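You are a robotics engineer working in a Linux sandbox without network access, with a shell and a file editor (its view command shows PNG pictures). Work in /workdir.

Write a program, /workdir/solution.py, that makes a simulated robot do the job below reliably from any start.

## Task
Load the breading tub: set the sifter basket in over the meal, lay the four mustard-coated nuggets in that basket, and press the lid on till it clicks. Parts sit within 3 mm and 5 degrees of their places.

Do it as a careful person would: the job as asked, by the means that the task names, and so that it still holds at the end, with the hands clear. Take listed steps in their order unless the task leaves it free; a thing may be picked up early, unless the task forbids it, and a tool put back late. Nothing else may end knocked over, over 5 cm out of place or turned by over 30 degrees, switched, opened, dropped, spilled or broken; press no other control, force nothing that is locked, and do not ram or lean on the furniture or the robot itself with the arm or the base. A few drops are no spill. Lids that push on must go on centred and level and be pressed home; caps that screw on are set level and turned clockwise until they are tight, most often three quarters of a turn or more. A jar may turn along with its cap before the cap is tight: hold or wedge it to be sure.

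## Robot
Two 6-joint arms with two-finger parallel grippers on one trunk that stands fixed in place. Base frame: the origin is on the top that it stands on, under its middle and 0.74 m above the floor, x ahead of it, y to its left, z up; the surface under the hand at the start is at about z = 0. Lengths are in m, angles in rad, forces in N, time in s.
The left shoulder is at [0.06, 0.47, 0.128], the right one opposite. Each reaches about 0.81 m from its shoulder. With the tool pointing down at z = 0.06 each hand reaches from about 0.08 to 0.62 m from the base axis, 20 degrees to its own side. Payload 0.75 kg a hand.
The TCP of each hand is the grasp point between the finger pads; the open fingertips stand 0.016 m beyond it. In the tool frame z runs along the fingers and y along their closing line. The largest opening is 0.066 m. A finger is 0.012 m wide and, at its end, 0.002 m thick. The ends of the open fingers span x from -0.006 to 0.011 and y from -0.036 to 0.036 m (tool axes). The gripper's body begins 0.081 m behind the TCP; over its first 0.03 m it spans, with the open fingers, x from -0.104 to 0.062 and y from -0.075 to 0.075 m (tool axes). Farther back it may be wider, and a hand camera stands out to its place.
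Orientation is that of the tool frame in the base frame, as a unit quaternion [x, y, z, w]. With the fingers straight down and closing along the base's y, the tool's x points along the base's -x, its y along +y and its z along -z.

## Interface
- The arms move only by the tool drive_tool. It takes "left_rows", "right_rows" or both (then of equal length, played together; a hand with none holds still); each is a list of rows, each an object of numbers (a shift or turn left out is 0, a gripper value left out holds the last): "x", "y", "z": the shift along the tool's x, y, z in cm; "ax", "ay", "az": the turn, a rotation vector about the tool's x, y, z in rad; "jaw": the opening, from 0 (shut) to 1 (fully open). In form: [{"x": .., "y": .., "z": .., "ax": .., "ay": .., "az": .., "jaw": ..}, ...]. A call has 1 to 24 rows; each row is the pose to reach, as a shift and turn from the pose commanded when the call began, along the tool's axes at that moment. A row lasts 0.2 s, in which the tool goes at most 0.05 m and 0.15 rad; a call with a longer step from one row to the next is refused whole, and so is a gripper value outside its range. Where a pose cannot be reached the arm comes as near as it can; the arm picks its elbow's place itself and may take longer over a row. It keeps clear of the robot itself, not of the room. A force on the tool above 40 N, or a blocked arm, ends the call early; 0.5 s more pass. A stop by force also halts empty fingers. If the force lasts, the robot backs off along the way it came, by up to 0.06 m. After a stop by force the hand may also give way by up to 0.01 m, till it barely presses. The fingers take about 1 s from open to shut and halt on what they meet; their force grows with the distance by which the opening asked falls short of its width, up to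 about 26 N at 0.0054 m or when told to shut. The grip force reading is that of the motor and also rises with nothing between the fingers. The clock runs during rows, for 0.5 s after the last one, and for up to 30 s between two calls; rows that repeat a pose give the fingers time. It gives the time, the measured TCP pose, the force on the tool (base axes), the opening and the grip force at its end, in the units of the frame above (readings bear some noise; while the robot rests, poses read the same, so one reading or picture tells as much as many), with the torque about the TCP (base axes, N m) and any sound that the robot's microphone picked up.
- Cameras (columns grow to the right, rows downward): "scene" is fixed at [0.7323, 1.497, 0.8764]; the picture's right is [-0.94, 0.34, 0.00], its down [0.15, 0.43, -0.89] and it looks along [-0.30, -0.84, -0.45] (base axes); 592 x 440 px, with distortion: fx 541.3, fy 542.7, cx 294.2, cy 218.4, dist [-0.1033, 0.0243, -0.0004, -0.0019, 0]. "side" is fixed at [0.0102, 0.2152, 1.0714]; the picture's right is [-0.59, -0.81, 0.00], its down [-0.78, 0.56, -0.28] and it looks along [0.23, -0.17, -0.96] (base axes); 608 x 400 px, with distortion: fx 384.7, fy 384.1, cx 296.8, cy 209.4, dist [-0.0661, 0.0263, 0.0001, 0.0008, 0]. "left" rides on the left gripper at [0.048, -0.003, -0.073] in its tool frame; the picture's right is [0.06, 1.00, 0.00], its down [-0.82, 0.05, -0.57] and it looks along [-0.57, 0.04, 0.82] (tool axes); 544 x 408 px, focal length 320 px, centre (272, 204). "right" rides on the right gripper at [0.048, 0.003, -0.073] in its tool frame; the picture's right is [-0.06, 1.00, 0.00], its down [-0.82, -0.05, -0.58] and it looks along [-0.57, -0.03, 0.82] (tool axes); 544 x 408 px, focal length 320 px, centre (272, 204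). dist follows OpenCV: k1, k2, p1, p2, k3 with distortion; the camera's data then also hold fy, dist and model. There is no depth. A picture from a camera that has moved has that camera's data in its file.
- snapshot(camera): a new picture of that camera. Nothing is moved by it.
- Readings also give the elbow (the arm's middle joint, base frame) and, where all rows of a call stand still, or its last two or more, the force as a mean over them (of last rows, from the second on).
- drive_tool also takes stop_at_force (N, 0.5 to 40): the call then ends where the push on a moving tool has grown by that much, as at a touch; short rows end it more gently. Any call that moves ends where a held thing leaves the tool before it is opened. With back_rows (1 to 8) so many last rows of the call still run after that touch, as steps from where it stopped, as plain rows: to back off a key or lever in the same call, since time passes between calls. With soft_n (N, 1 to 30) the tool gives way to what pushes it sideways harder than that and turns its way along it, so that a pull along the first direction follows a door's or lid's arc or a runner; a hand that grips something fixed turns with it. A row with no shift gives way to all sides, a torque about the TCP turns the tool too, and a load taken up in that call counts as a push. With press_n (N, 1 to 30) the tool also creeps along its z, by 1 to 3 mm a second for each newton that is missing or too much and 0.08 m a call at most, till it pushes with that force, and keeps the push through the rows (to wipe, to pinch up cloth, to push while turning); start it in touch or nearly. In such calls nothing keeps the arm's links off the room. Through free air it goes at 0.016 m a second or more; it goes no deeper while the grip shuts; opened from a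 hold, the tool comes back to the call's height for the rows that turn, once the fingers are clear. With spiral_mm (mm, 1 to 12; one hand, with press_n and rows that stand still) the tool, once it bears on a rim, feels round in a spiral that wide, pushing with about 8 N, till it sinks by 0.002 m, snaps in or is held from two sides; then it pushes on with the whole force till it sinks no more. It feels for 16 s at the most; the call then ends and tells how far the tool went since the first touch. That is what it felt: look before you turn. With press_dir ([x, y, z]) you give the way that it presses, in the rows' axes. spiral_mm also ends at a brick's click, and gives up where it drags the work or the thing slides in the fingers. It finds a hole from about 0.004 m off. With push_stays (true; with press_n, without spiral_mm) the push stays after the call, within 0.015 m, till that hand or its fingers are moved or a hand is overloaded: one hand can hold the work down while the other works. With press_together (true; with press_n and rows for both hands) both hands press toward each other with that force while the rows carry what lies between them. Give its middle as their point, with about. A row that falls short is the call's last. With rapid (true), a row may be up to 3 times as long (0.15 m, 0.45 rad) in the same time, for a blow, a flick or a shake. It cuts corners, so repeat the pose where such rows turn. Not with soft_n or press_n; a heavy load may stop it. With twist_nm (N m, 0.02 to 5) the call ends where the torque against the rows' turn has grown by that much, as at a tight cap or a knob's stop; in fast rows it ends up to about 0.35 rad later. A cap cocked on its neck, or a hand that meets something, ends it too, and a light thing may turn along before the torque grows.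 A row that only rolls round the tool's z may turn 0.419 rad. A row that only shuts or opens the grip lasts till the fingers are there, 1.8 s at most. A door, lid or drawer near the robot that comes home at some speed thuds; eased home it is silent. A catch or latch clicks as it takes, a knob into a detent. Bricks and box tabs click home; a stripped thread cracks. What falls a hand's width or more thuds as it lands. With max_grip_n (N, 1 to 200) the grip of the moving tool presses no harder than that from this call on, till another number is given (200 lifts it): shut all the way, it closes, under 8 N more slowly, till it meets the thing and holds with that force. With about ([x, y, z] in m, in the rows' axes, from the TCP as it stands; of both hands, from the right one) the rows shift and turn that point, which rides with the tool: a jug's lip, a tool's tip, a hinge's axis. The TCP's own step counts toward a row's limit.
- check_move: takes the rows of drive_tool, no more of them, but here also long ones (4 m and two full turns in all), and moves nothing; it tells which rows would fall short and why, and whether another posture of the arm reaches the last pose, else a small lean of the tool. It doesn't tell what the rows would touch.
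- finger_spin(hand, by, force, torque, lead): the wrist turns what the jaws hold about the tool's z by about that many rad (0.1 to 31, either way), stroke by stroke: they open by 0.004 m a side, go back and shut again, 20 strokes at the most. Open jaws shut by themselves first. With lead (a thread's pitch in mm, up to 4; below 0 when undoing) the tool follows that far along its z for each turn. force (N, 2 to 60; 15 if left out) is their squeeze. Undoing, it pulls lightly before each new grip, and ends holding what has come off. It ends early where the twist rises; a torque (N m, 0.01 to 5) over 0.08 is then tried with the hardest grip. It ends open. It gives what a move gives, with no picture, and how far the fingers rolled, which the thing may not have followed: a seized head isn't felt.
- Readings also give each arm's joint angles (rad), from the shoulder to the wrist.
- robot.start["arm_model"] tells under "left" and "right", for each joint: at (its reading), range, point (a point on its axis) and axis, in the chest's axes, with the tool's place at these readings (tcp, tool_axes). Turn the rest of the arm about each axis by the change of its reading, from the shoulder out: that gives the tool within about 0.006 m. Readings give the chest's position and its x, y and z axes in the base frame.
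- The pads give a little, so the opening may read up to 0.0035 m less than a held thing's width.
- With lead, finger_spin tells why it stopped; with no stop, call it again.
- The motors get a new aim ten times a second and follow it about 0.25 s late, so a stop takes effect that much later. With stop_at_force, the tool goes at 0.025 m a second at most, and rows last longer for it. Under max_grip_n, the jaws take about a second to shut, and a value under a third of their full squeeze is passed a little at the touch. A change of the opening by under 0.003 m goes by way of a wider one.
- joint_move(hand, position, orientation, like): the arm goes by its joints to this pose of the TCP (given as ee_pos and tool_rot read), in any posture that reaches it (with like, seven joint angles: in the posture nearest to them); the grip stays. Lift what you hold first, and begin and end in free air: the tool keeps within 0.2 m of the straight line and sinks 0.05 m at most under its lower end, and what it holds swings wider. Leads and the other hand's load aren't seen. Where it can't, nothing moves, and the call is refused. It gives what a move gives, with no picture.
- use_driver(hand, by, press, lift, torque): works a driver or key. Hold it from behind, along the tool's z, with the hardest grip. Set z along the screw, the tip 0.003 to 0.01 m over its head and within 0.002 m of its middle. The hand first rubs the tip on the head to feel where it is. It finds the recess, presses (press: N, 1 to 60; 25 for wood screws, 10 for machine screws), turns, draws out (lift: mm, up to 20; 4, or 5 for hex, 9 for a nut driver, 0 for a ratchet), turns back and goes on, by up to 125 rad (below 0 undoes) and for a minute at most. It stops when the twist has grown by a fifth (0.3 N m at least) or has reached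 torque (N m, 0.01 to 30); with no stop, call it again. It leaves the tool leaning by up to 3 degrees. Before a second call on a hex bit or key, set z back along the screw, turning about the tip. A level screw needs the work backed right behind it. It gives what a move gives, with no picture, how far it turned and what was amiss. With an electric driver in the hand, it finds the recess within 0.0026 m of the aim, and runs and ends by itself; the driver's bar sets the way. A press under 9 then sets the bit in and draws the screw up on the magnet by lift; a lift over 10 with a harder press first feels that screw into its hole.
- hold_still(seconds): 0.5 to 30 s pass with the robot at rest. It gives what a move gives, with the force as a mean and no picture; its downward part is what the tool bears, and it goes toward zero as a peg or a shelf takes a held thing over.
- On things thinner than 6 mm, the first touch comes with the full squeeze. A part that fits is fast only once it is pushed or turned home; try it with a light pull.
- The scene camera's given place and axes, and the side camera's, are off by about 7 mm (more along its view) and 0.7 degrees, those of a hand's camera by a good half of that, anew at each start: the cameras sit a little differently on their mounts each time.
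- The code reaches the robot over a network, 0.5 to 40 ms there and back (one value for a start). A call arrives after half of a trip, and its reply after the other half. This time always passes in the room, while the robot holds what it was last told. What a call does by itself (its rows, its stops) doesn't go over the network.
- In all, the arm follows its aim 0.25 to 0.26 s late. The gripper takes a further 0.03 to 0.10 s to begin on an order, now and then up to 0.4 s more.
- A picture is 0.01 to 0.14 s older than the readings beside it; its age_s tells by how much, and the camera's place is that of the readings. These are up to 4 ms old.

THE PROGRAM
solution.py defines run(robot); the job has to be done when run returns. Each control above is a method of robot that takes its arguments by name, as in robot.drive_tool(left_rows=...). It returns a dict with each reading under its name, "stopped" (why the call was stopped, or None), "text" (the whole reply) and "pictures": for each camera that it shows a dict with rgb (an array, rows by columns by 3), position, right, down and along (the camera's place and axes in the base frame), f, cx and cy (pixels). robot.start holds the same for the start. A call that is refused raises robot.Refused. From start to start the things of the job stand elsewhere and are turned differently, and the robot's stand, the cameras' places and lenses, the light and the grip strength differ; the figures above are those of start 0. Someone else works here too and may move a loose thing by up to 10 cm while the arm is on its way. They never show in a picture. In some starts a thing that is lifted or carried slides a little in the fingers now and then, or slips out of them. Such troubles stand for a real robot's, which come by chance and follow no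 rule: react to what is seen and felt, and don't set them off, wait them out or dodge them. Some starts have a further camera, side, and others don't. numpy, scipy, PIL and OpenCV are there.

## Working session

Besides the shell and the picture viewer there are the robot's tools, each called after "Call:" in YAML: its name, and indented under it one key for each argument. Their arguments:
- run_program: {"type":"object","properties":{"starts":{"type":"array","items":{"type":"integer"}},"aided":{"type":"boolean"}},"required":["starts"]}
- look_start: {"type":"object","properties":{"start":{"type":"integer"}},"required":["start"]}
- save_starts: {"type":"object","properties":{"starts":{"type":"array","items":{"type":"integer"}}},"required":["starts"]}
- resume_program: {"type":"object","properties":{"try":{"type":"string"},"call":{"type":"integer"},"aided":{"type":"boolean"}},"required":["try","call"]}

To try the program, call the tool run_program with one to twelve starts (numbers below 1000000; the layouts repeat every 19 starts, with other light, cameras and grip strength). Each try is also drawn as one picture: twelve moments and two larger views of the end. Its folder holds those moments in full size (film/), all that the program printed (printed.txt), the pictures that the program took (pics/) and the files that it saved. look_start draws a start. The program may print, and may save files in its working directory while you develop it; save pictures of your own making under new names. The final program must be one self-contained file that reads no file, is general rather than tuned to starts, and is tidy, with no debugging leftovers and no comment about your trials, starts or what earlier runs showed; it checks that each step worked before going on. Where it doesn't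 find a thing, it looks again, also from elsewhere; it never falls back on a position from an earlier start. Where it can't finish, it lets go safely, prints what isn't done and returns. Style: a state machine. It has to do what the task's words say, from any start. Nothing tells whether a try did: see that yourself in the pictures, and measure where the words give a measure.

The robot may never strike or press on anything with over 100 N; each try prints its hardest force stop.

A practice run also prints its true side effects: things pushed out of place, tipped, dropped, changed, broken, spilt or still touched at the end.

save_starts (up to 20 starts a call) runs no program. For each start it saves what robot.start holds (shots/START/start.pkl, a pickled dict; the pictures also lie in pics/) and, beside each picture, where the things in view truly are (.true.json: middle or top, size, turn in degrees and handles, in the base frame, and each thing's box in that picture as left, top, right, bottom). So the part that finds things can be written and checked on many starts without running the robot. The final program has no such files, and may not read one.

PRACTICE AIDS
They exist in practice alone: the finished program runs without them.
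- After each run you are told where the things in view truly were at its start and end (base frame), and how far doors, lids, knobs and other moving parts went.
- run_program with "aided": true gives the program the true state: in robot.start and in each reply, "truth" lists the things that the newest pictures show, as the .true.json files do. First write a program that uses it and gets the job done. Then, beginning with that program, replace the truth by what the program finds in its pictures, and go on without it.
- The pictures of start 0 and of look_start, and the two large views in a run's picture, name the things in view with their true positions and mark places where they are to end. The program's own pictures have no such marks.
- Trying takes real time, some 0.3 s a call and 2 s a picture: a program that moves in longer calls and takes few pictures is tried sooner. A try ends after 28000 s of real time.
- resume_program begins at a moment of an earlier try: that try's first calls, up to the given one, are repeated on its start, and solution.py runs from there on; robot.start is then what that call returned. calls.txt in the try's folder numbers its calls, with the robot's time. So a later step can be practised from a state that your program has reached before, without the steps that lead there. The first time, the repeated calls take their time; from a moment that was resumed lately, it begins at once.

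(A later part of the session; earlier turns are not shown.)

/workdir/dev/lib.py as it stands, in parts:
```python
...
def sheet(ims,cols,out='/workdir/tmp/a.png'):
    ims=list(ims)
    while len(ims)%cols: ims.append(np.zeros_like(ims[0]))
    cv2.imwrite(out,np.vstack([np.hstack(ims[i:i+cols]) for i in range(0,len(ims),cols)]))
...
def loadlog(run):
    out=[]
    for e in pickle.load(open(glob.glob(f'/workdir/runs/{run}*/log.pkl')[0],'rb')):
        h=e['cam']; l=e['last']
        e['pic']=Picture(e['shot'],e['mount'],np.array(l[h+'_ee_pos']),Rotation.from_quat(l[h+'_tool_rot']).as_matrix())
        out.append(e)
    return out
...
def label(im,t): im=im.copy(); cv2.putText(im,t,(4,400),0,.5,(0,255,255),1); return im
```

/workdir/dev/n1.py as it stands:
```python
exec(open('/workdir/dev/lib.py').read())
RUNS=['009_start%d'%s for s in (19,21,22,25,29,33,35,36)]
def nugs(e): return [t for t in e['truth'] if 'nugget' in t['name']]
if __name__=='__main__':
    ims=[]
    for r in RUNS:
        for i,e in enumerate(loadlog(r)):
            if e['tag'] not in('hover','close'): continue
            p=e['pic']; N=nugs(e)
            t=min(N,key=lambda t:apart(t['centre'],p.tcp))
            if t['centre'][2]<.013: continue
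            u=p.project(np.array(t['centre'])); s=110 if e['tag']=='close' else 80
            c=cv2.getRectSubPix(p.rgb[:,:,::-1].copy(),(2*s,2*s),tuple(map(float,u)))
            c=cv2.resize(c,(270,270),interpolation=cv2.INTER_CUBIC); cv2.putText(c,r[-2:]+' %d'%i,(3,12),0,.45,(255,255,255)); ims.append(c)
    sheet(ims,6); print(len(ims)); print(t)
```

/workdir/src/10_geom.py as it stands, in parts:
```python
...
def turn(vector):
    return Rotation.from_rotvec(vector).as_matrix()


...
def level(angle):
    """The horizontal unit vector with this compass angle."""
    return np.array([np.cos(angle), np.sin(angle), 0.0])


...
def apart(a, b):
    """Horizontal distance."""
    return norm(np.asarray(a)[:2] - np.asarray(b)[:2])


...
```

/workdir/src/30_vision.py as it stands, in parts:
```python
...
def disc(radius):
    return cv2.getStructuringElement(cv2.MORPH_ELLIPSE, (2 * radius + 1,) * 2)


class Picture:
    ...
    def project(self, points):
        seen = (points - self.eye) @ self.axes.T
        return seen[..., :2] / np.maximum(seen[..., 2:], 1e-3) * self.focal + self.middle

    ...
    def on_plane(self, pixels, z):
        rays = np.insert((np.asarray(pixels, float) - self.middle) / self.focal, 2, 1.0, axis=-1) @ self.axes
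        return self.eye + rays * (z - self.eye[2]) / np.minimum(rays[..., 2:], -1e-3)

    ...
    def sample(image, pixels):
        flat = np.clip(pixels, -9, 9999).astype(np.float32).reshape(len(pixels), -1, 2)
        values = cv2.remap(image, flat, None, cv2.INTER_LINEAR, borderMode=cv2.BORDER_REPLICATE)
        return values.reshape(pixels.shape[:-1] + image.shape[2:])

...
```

View /workdir/tmp/a.png

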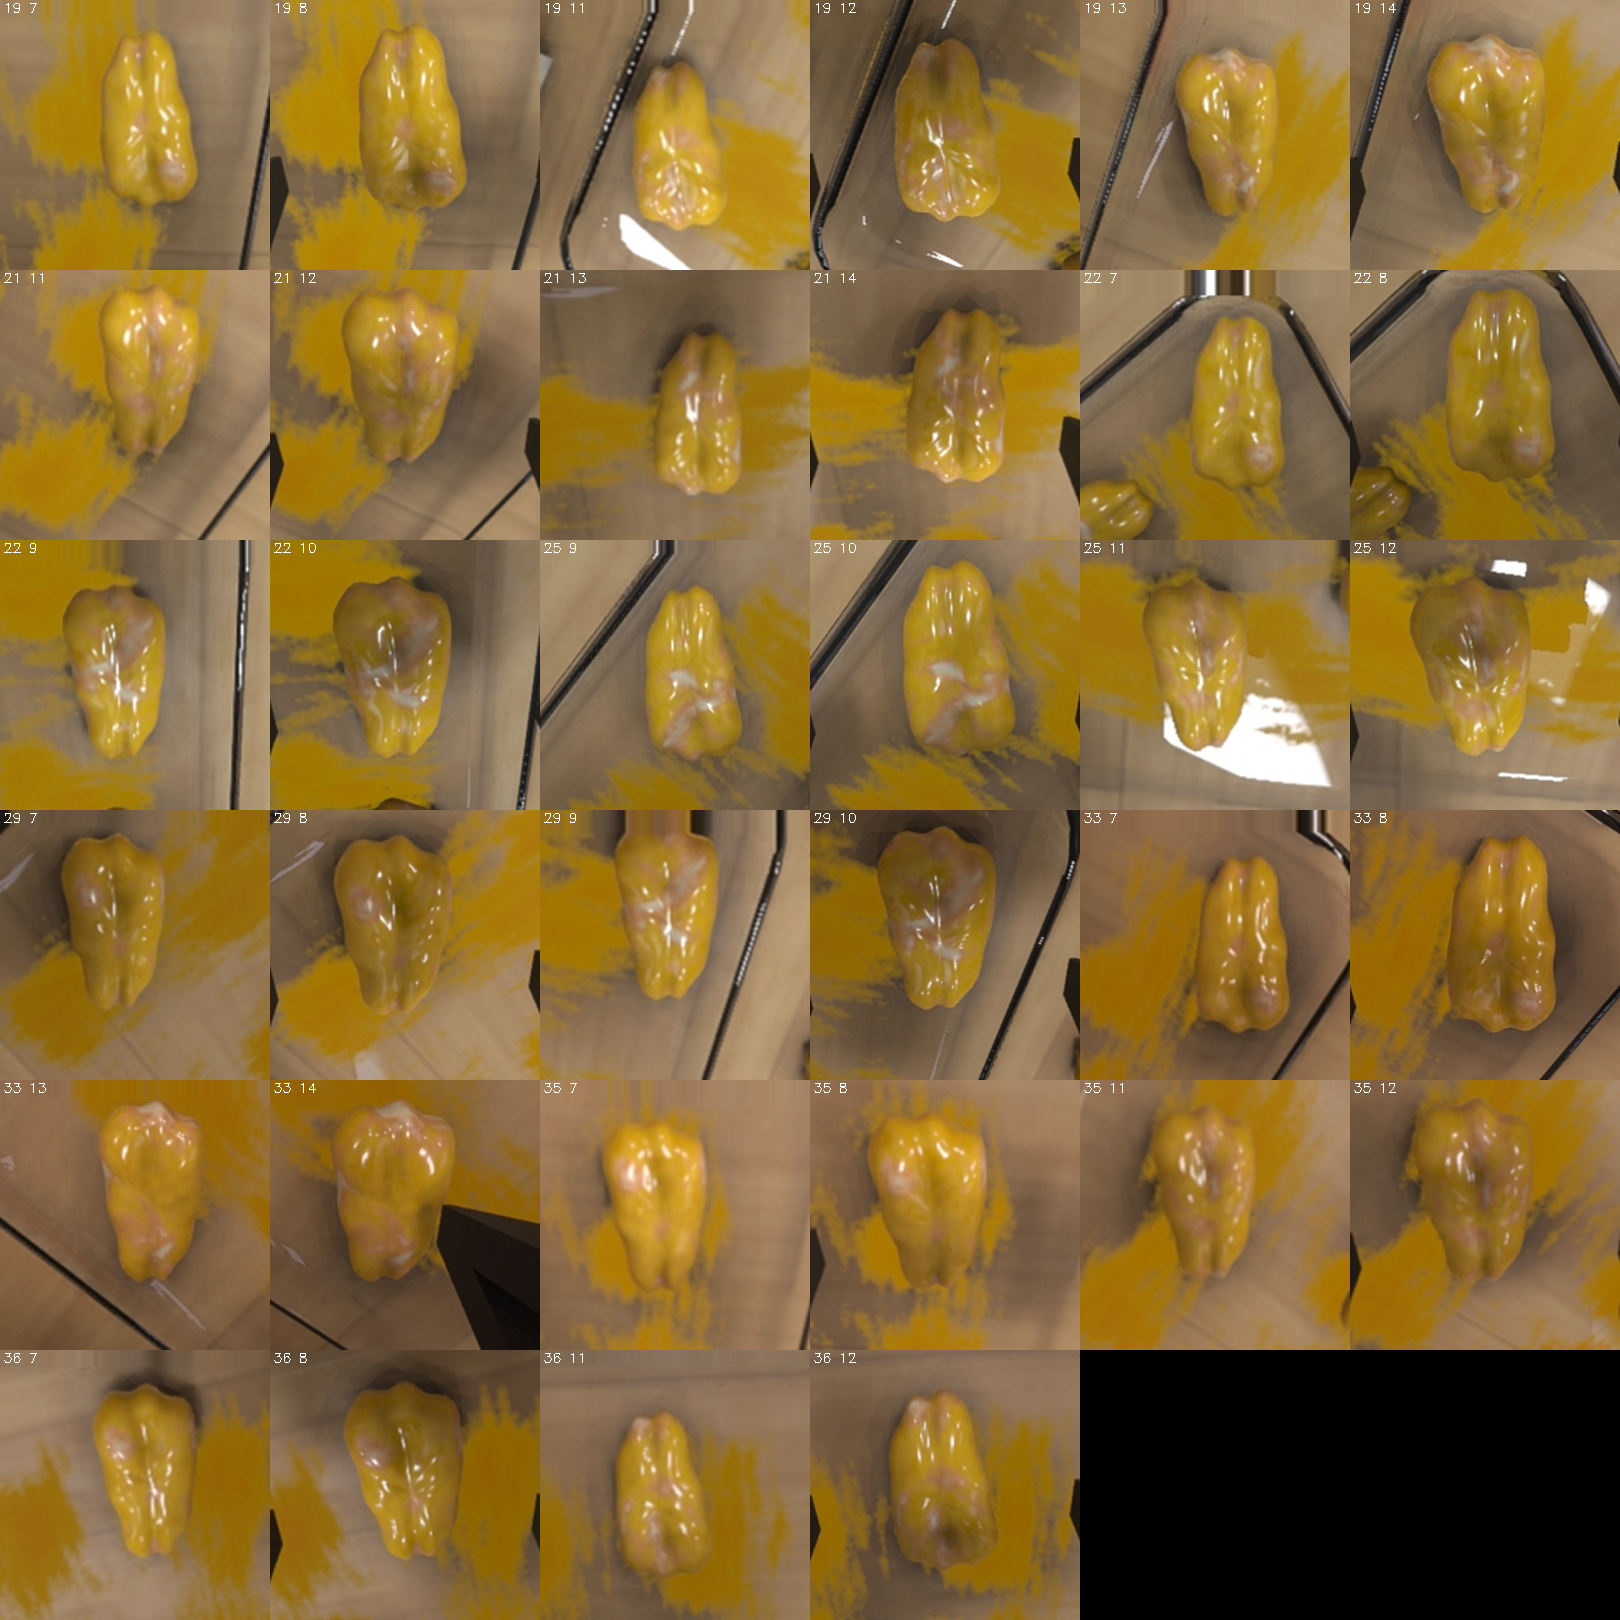

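```bash
cd /workdir && cat > dev/n2.py <<'E'
exec(open('/workdir/dev/n1.py').read().split("if __name__")[0])
ims=[]
for r,i in (('19',13),('21',11),('22',7),('25',11),('29',7),('33',13),('35',7),('36',11)):
    e=loadlog('009_start'+r)[i]; p=e['pic']; t=min(nugs(e),key=lambda t:apart(t['centre'],p.tcp))
    u=p.project(np.array(t['centre'])); s=80
    c=cv2.getRectSubPix(p.rgb.copy(),(2*s,2*s),tuple(map(float,u))).astype(np.float32)
    R,G,B=c.transpose(2,0,1)
    g=lambda a,lo,hi: cv2.cvtColor(np.clip((a-lo)/(hi-lo)*255,0,255).astype(np.uint8),cv2.COLOR_GRAY2BGR)
    lr=np.log(R+8)-np.log(G+8)
    row=[c[:,:,::-1].astype(np.uint8),g(B,0,60),g(B/(G+1),0,.8),g(lr,np.median(lr)-.12,np.median(lr)+.12)]
    ims+= [cv2.resize(x,(200,200)) for x in row]
sheet(ims,8)
E
python dev/n2.py
```

```text
(no output)
```

View /workdir/tmp/a.png

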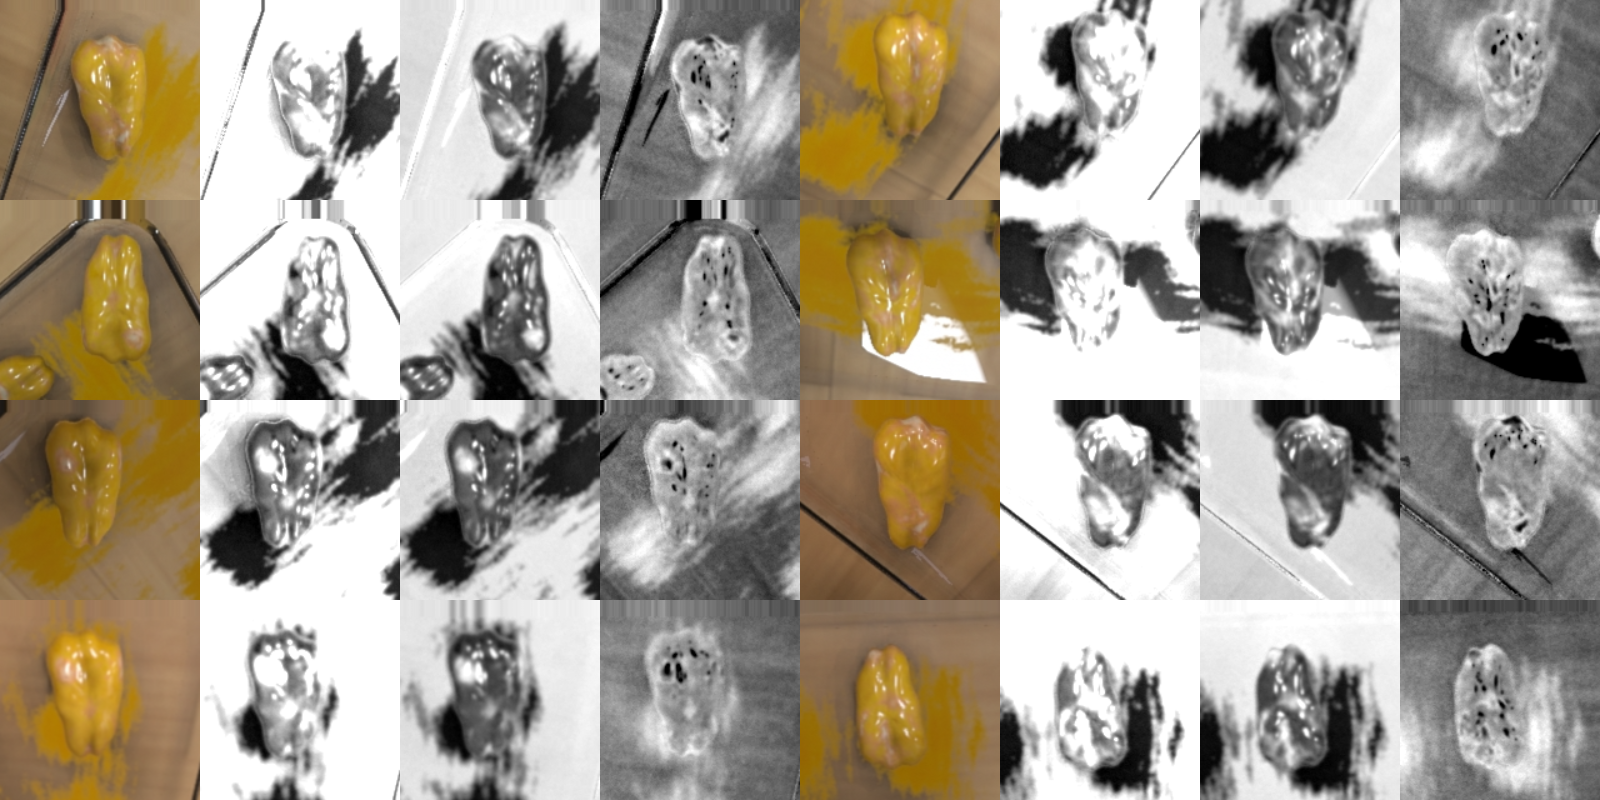

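```bash
cd /workdir && cat > dev/n3.py <<'E'
exec(open('/workdir/dev/n1.py').read().split("if __name__")[0])
np.set_printoptions(precision=2)
acc=[];ims=[]
for r in RUNS:
    st=[];
    for i,e in enumerate(loadlog(r)):
        if e['tag'] not in('hover','close'): continue
        p=e['pic']; t=min(nugs(e),key=lambda t:apart(t['centre'],p.tcp))
        c=p.rgb.astype(np.float32); q=c[...,2]/(c[...,1]+1)
        tab=np.median(q[(p.open>0)&(q>.45)]); q=q/tab
        if t['centre'][2]>.013:
            sm=cv2.erode((q<.25).astype(np.uint8)&p.open,disc(3)); 
            if sm.sum()>100: print(r,i,'tab %.2f smear'%tab,np.percentile(q[sm>0],[10,50,90]))
            continue
        m=cv2.morphologyEx(((q<.72)&(p.open>0)).astype(np.uint8),cv2.MORPH_CLOSE,disc(2)); m=ndimage.binary_fill_holes(m)
        lab,_=ndimage.label(m); u=p.project(np.array(t['centre'])).round().astype(int); l=lab[u[1],u[0]]
        if l==0: continue
        m=lab==l; print(r,i,'tab %.2f nug'%tab,np.percentile(q[cv2.erode(m.astype(np.uint8),disc(3))>0],[2,10,50,90]))
        P=p.on_plane(np.argwhere(m)[:,::-1],.0105); cen=P.mean(0)
        a=np.radians(t['yaw']); ex,ey=level(a),level(a+np.pi/2)
        s=np.arange(-.04,.04,.0004); X,Y=np.meshgrid(s,s); G=cen+X[...,None]*ex+Y[...,None]*ey
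        im=p.sample(p.rgb,p.project(G))[:,:,::-1].copy(); cv2.putText(im,r[-2:]+' %d'%i,(3,12),0,.45,(255,255,255)); ims.append(im)
sheet(ims[:40],8)
E
python dev/n3.py
```

```text
009_start19 7 tab 0.75 smear [0.01 0.04 0.07]
009_start19 8 tab 0.74 smear [0.   0.03 0.07]
009_start19 9 tab 0.72 nug [0.31 0.35 0.43 0.6 ]
009_start19 11 tab 0.77 smear [0.1  0.14 0.18]
009_start19 12 tab 0.76 smear [0.09 0.14 0.17]
009_start19 13 tab 0.72 smear [0.08 0.12 0.15]
009_start19 14 tab 0.72 smear [0.03 0.1  0.15]
009_start21 7 tab 0.75 nug [0.21 0.28 0.42 0.84]
009_start21 8 tab 0.74 nug [0.12 0.25 0.43 0.83]
009_start21 9 tab 0.72 nug [0.27 0.33 0.4  0.53]
009_start21 10 tab 0.71 nug [0.18 0.26 0.43 0.58]
009_start21 11 tab 0.74 smear [0.02 0.05 0.07]
009_start21 12 tab 0.73 smear [0.02 0.06 0.11]
009_start21 13 tab 0.74 smear [0.04 0.07 0.14]
009_start21 14 tab 0.75 smear [0.02 0.06 0.14]
009_start22 7 tab 0.72 smear [0.01 0.04 0.07]
009_start22 8 tab 0.73 smear [0.   0.04 0.09]
009_start22 9 tab 0.76 smear [0.01 0.04 0.08]
009_start22 10 tab 0.77 smear [0.   0.02 0.05]
009_start22 11 tab 0.70 nug [0.17 0.3  0.49 0.87]
009_start22 12 tab 0.69 nug [0.15 0.26 0.41 0.76]
009_start22 13 tab 0.70 nug [0.24 0.31 0.4  0.64]
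009_start22 14 tab 0.74 nug [0.11 0.25 0.42 0.64]
009_start25 7 tab 0.76 nug [0.26 0.31 0.43 0.79]
009_start25 8 tab 0.76 nug [0.15 0.26 0.41 0.83]
009_start25 9 tab 0.72 smear [0.05 0.08 0.14]
009_start25 10 tab 0.73 smear [0.03 0.06 0.14]
009_start25 11 tab 0.78 smear [0.07 0.11 0.19]
009_start25 12 tab 0.78 smear [0.02 0.04 0.16]
009_start25 13 tab 0.77 nug [0.18 0.27 0.44 0.79]
009_start29 7 tab 0.73 smear [0.05 0.11 0.15]
009_start29 8 tab 0.73 smear [0.05 0.12 0.16]
009_start29 9 tab 0.73 smear [0.01 0.09 0.13]
009_start29 10 tab 0.73 smear [0.   0.04 0.12]
009_start29 11 tab 0.73 nug [0.21 0.29 0.45 0.8 ]
009_start29 12 tab 0.72 nug [0.15 0.24 0.42 0.8 ]
009_start29 13 tab 0.67 nug [0.19 0.27 0.39 0.66]
009_start33 7 tab 0.71 smear [0.   0.03 0.07]
009_start33 8 tab 0.71 smear [0.   0.01 0.08]
009_start33 9 tab 0.70 nug [0.2  0.33 0.51 0.88]
009_start33 10 tab 0.69 nug [0.14 0.27 0.47 0.84]
009_start33 11 tab 0.72 nug [0.23 0.32 0.54 0.88]
009_start33 12 tab 0.70 nug [0.14 0.27 0.52 0.85]
009_start33 13 tab 0.65 smear [0.05 0.08 0.1 ]
009_start33 14 tab 0.66 smear [0.03 0.07 0.1 ]
009_start35 7 tab 0.72 smear [0.03 0.07 0.1 ]
009_start35 8 tab 0.72 smear [0.   0.06 0.12]
009_start35 10 tab 0.68 nug [0.29 0.36 0.44 0.56]
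009_start35 11 tab 0.72 smear [0.02 0.09 0.14]
009_start35 12 tab 0.72 smear [0.01 0.06 0.14]
009_start35 14 tab 0.70 nug [0.15 0.27 0.42 0.67]
009_start36 7 tab 0.74 smear [0.04 0.12 0.18]
009_start36 8 tab 0.74 smear [0.   0.04 0.15]
009_start36 11 tab 0.73 smear [0.01 0.05 0.1 ]
009_start36 12 tab 0.74 smear [0.01 0.04 0.11]
009_start36 14 tab 0.70 nug [0.21 0.27 0.36 0.55]
```

View /workdir/tmp/a.png

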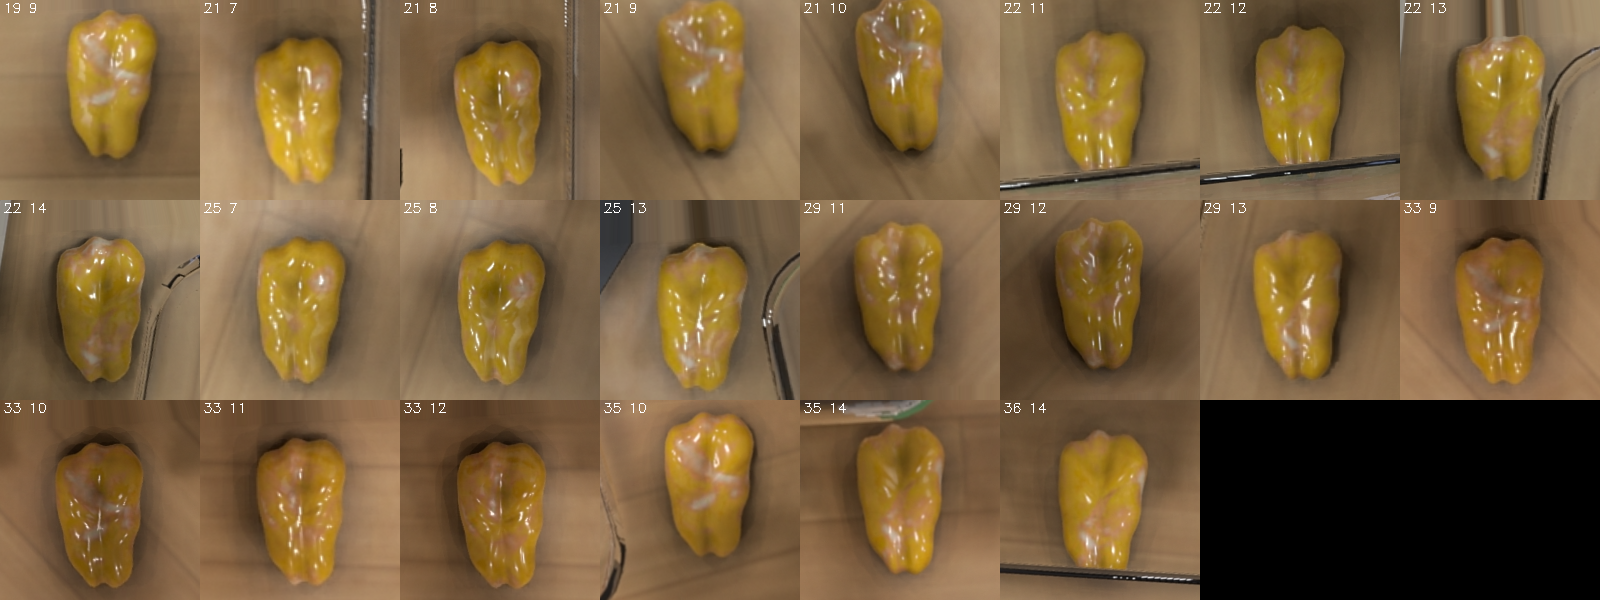

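```bash
cd /workdir && cat > dev/n4.py <<'E'
exec(open('/workdir/dev/n1.py').read().split("if __name__")[0])
from scipy.optimize import least_squares
PTS=[]
for r in RUNS:
    for i,e in enumerate(loadlog(r)):
        if e['tag'] not in('close',): continue
        p=e['pic']; t=min(nugs(e),key=lambda t:apart(t['centre'],p.tcp))
        if t['centre'][2]>.013 or (r[-2:],i) in (('22',12),('36',14)): continue
        c=p.rgb.astype(np.float32); q=c[...,2]/(c[...,1]+1)
        tab=np.median(q[(p.open>0)&(q>.45)]); q=q/tab
        m=cv2.morphologyEx(((q<.78)&(p.open>0)).astype(np.uint8),cv2.MORPH_CLOSE,disc(4)); m=ndimage.binary_fill_holes(m)
        m=cv2.morphologyEx(m.astype(np.uint8),cv2.MORPH_OPEN,disc(4))
        lab,_=ndimage.label(m); u=p.project(np.array(t['centre'])).round().astype(int); l=lab[u[1],u[0]]
        if l==0: continue
        m=(lab==l).astype(np.uint8)
        C=cv2.findContours(m,cv2.RETR_EXTERNAL,cv2.CHAIN_APPROX_NONE)[0][0][:,0]
        P=p.on_plane(C,.0105); a=np.radians(t['yaw']+90); P=P[:,:2]@np.array([level(a)[:2],level(a+np.pi/2)[:2]]).T
        P-=(P.max(0)+P.min(0))/2; ar=cv2.contourArea(P.astype(np.float32)*1000); print(r,i,np.ptp(P,axis=0)*1000,ar)
        if 1500<ar<1900: PTS.append(P)
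im=np.zeros((500,800,3),np.uint8)
for P in PTS:
    for x,y in P: cv2.circle(im,(int(400+x*1e4),int(250-y*1e4)),1,(200,200,200),-1)
A=np.concatenate(PTS)
def outline(a,b,n,tp,th):
    r=(np.abs(np.cos(th)/a)**n+np.abs(np.sin(th)/b)**n)**(-1/n); x=r*np.cos(th); return np.c_[x,r*np.sin(th)*(1-tp*x/a)]
from scipy.spatial import cKDTree
def res(v):
    O=outline(v[0]/1e3,v[1]/1e3,v[2],v[3],np.linspace(0,2*np.pi,3000))@turn([0,0,v[6]])[:2,:2].T+v[4:6]/1e3
    return cKDTree(O).query(A)[0]*1e3
s=least_squares(res,[29,16,3,.2,0,0,0],diff_step=1e-2,x_scale=[1,1,.3,.05,1,1,.05],loss='soft_l1'); v=s.x; print(np.round(v,3).tolist(),np.sqrt((s.fun**2).mean()))
for x,y in outline(v[0]/1e3,v[1]/1e3,v[2],v[3],np.linspace(0,2*np.pi,100))@turn([0,0,v[6]])[:2,:2].T+v[4:6]/1e3: cv2.circle(im,(int(400+x*1e4),int(250-y*1e4)),2,(0,0,255),-1)
sheet([im],1)
E
python dev/n4.py
```

```text
009_start19 10 [56.9 36.4] 1612.0288587362554
009_start21 8 [58.2 34.8] 1610.69776025595
009_start21 10 [54.  34.8] 1101.3161433914918
009_start22 14 [57.4 35.5] 1526.4298411415325
009_start25 8 [57.7 35.3] 1532.988134877492
009_start29 12 [59.9 37. ] 1757.652108349369
009_start33 10 [62.4 34.9] 1680.938461040545
009_start33 12 [59.8 40.7] 1816.2683876783867
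009_start35 10 [56.6 35.7] 1548.2011308789977
009_start35 14 [58.8 34.8] 1586.563174923844
009_start36 10 [57.4 37.1] 1607.8916453253562
[27.796, 16.225, 3.492, 0.219, 0.434, -0.184, -0.015] 1.702096774156572
```

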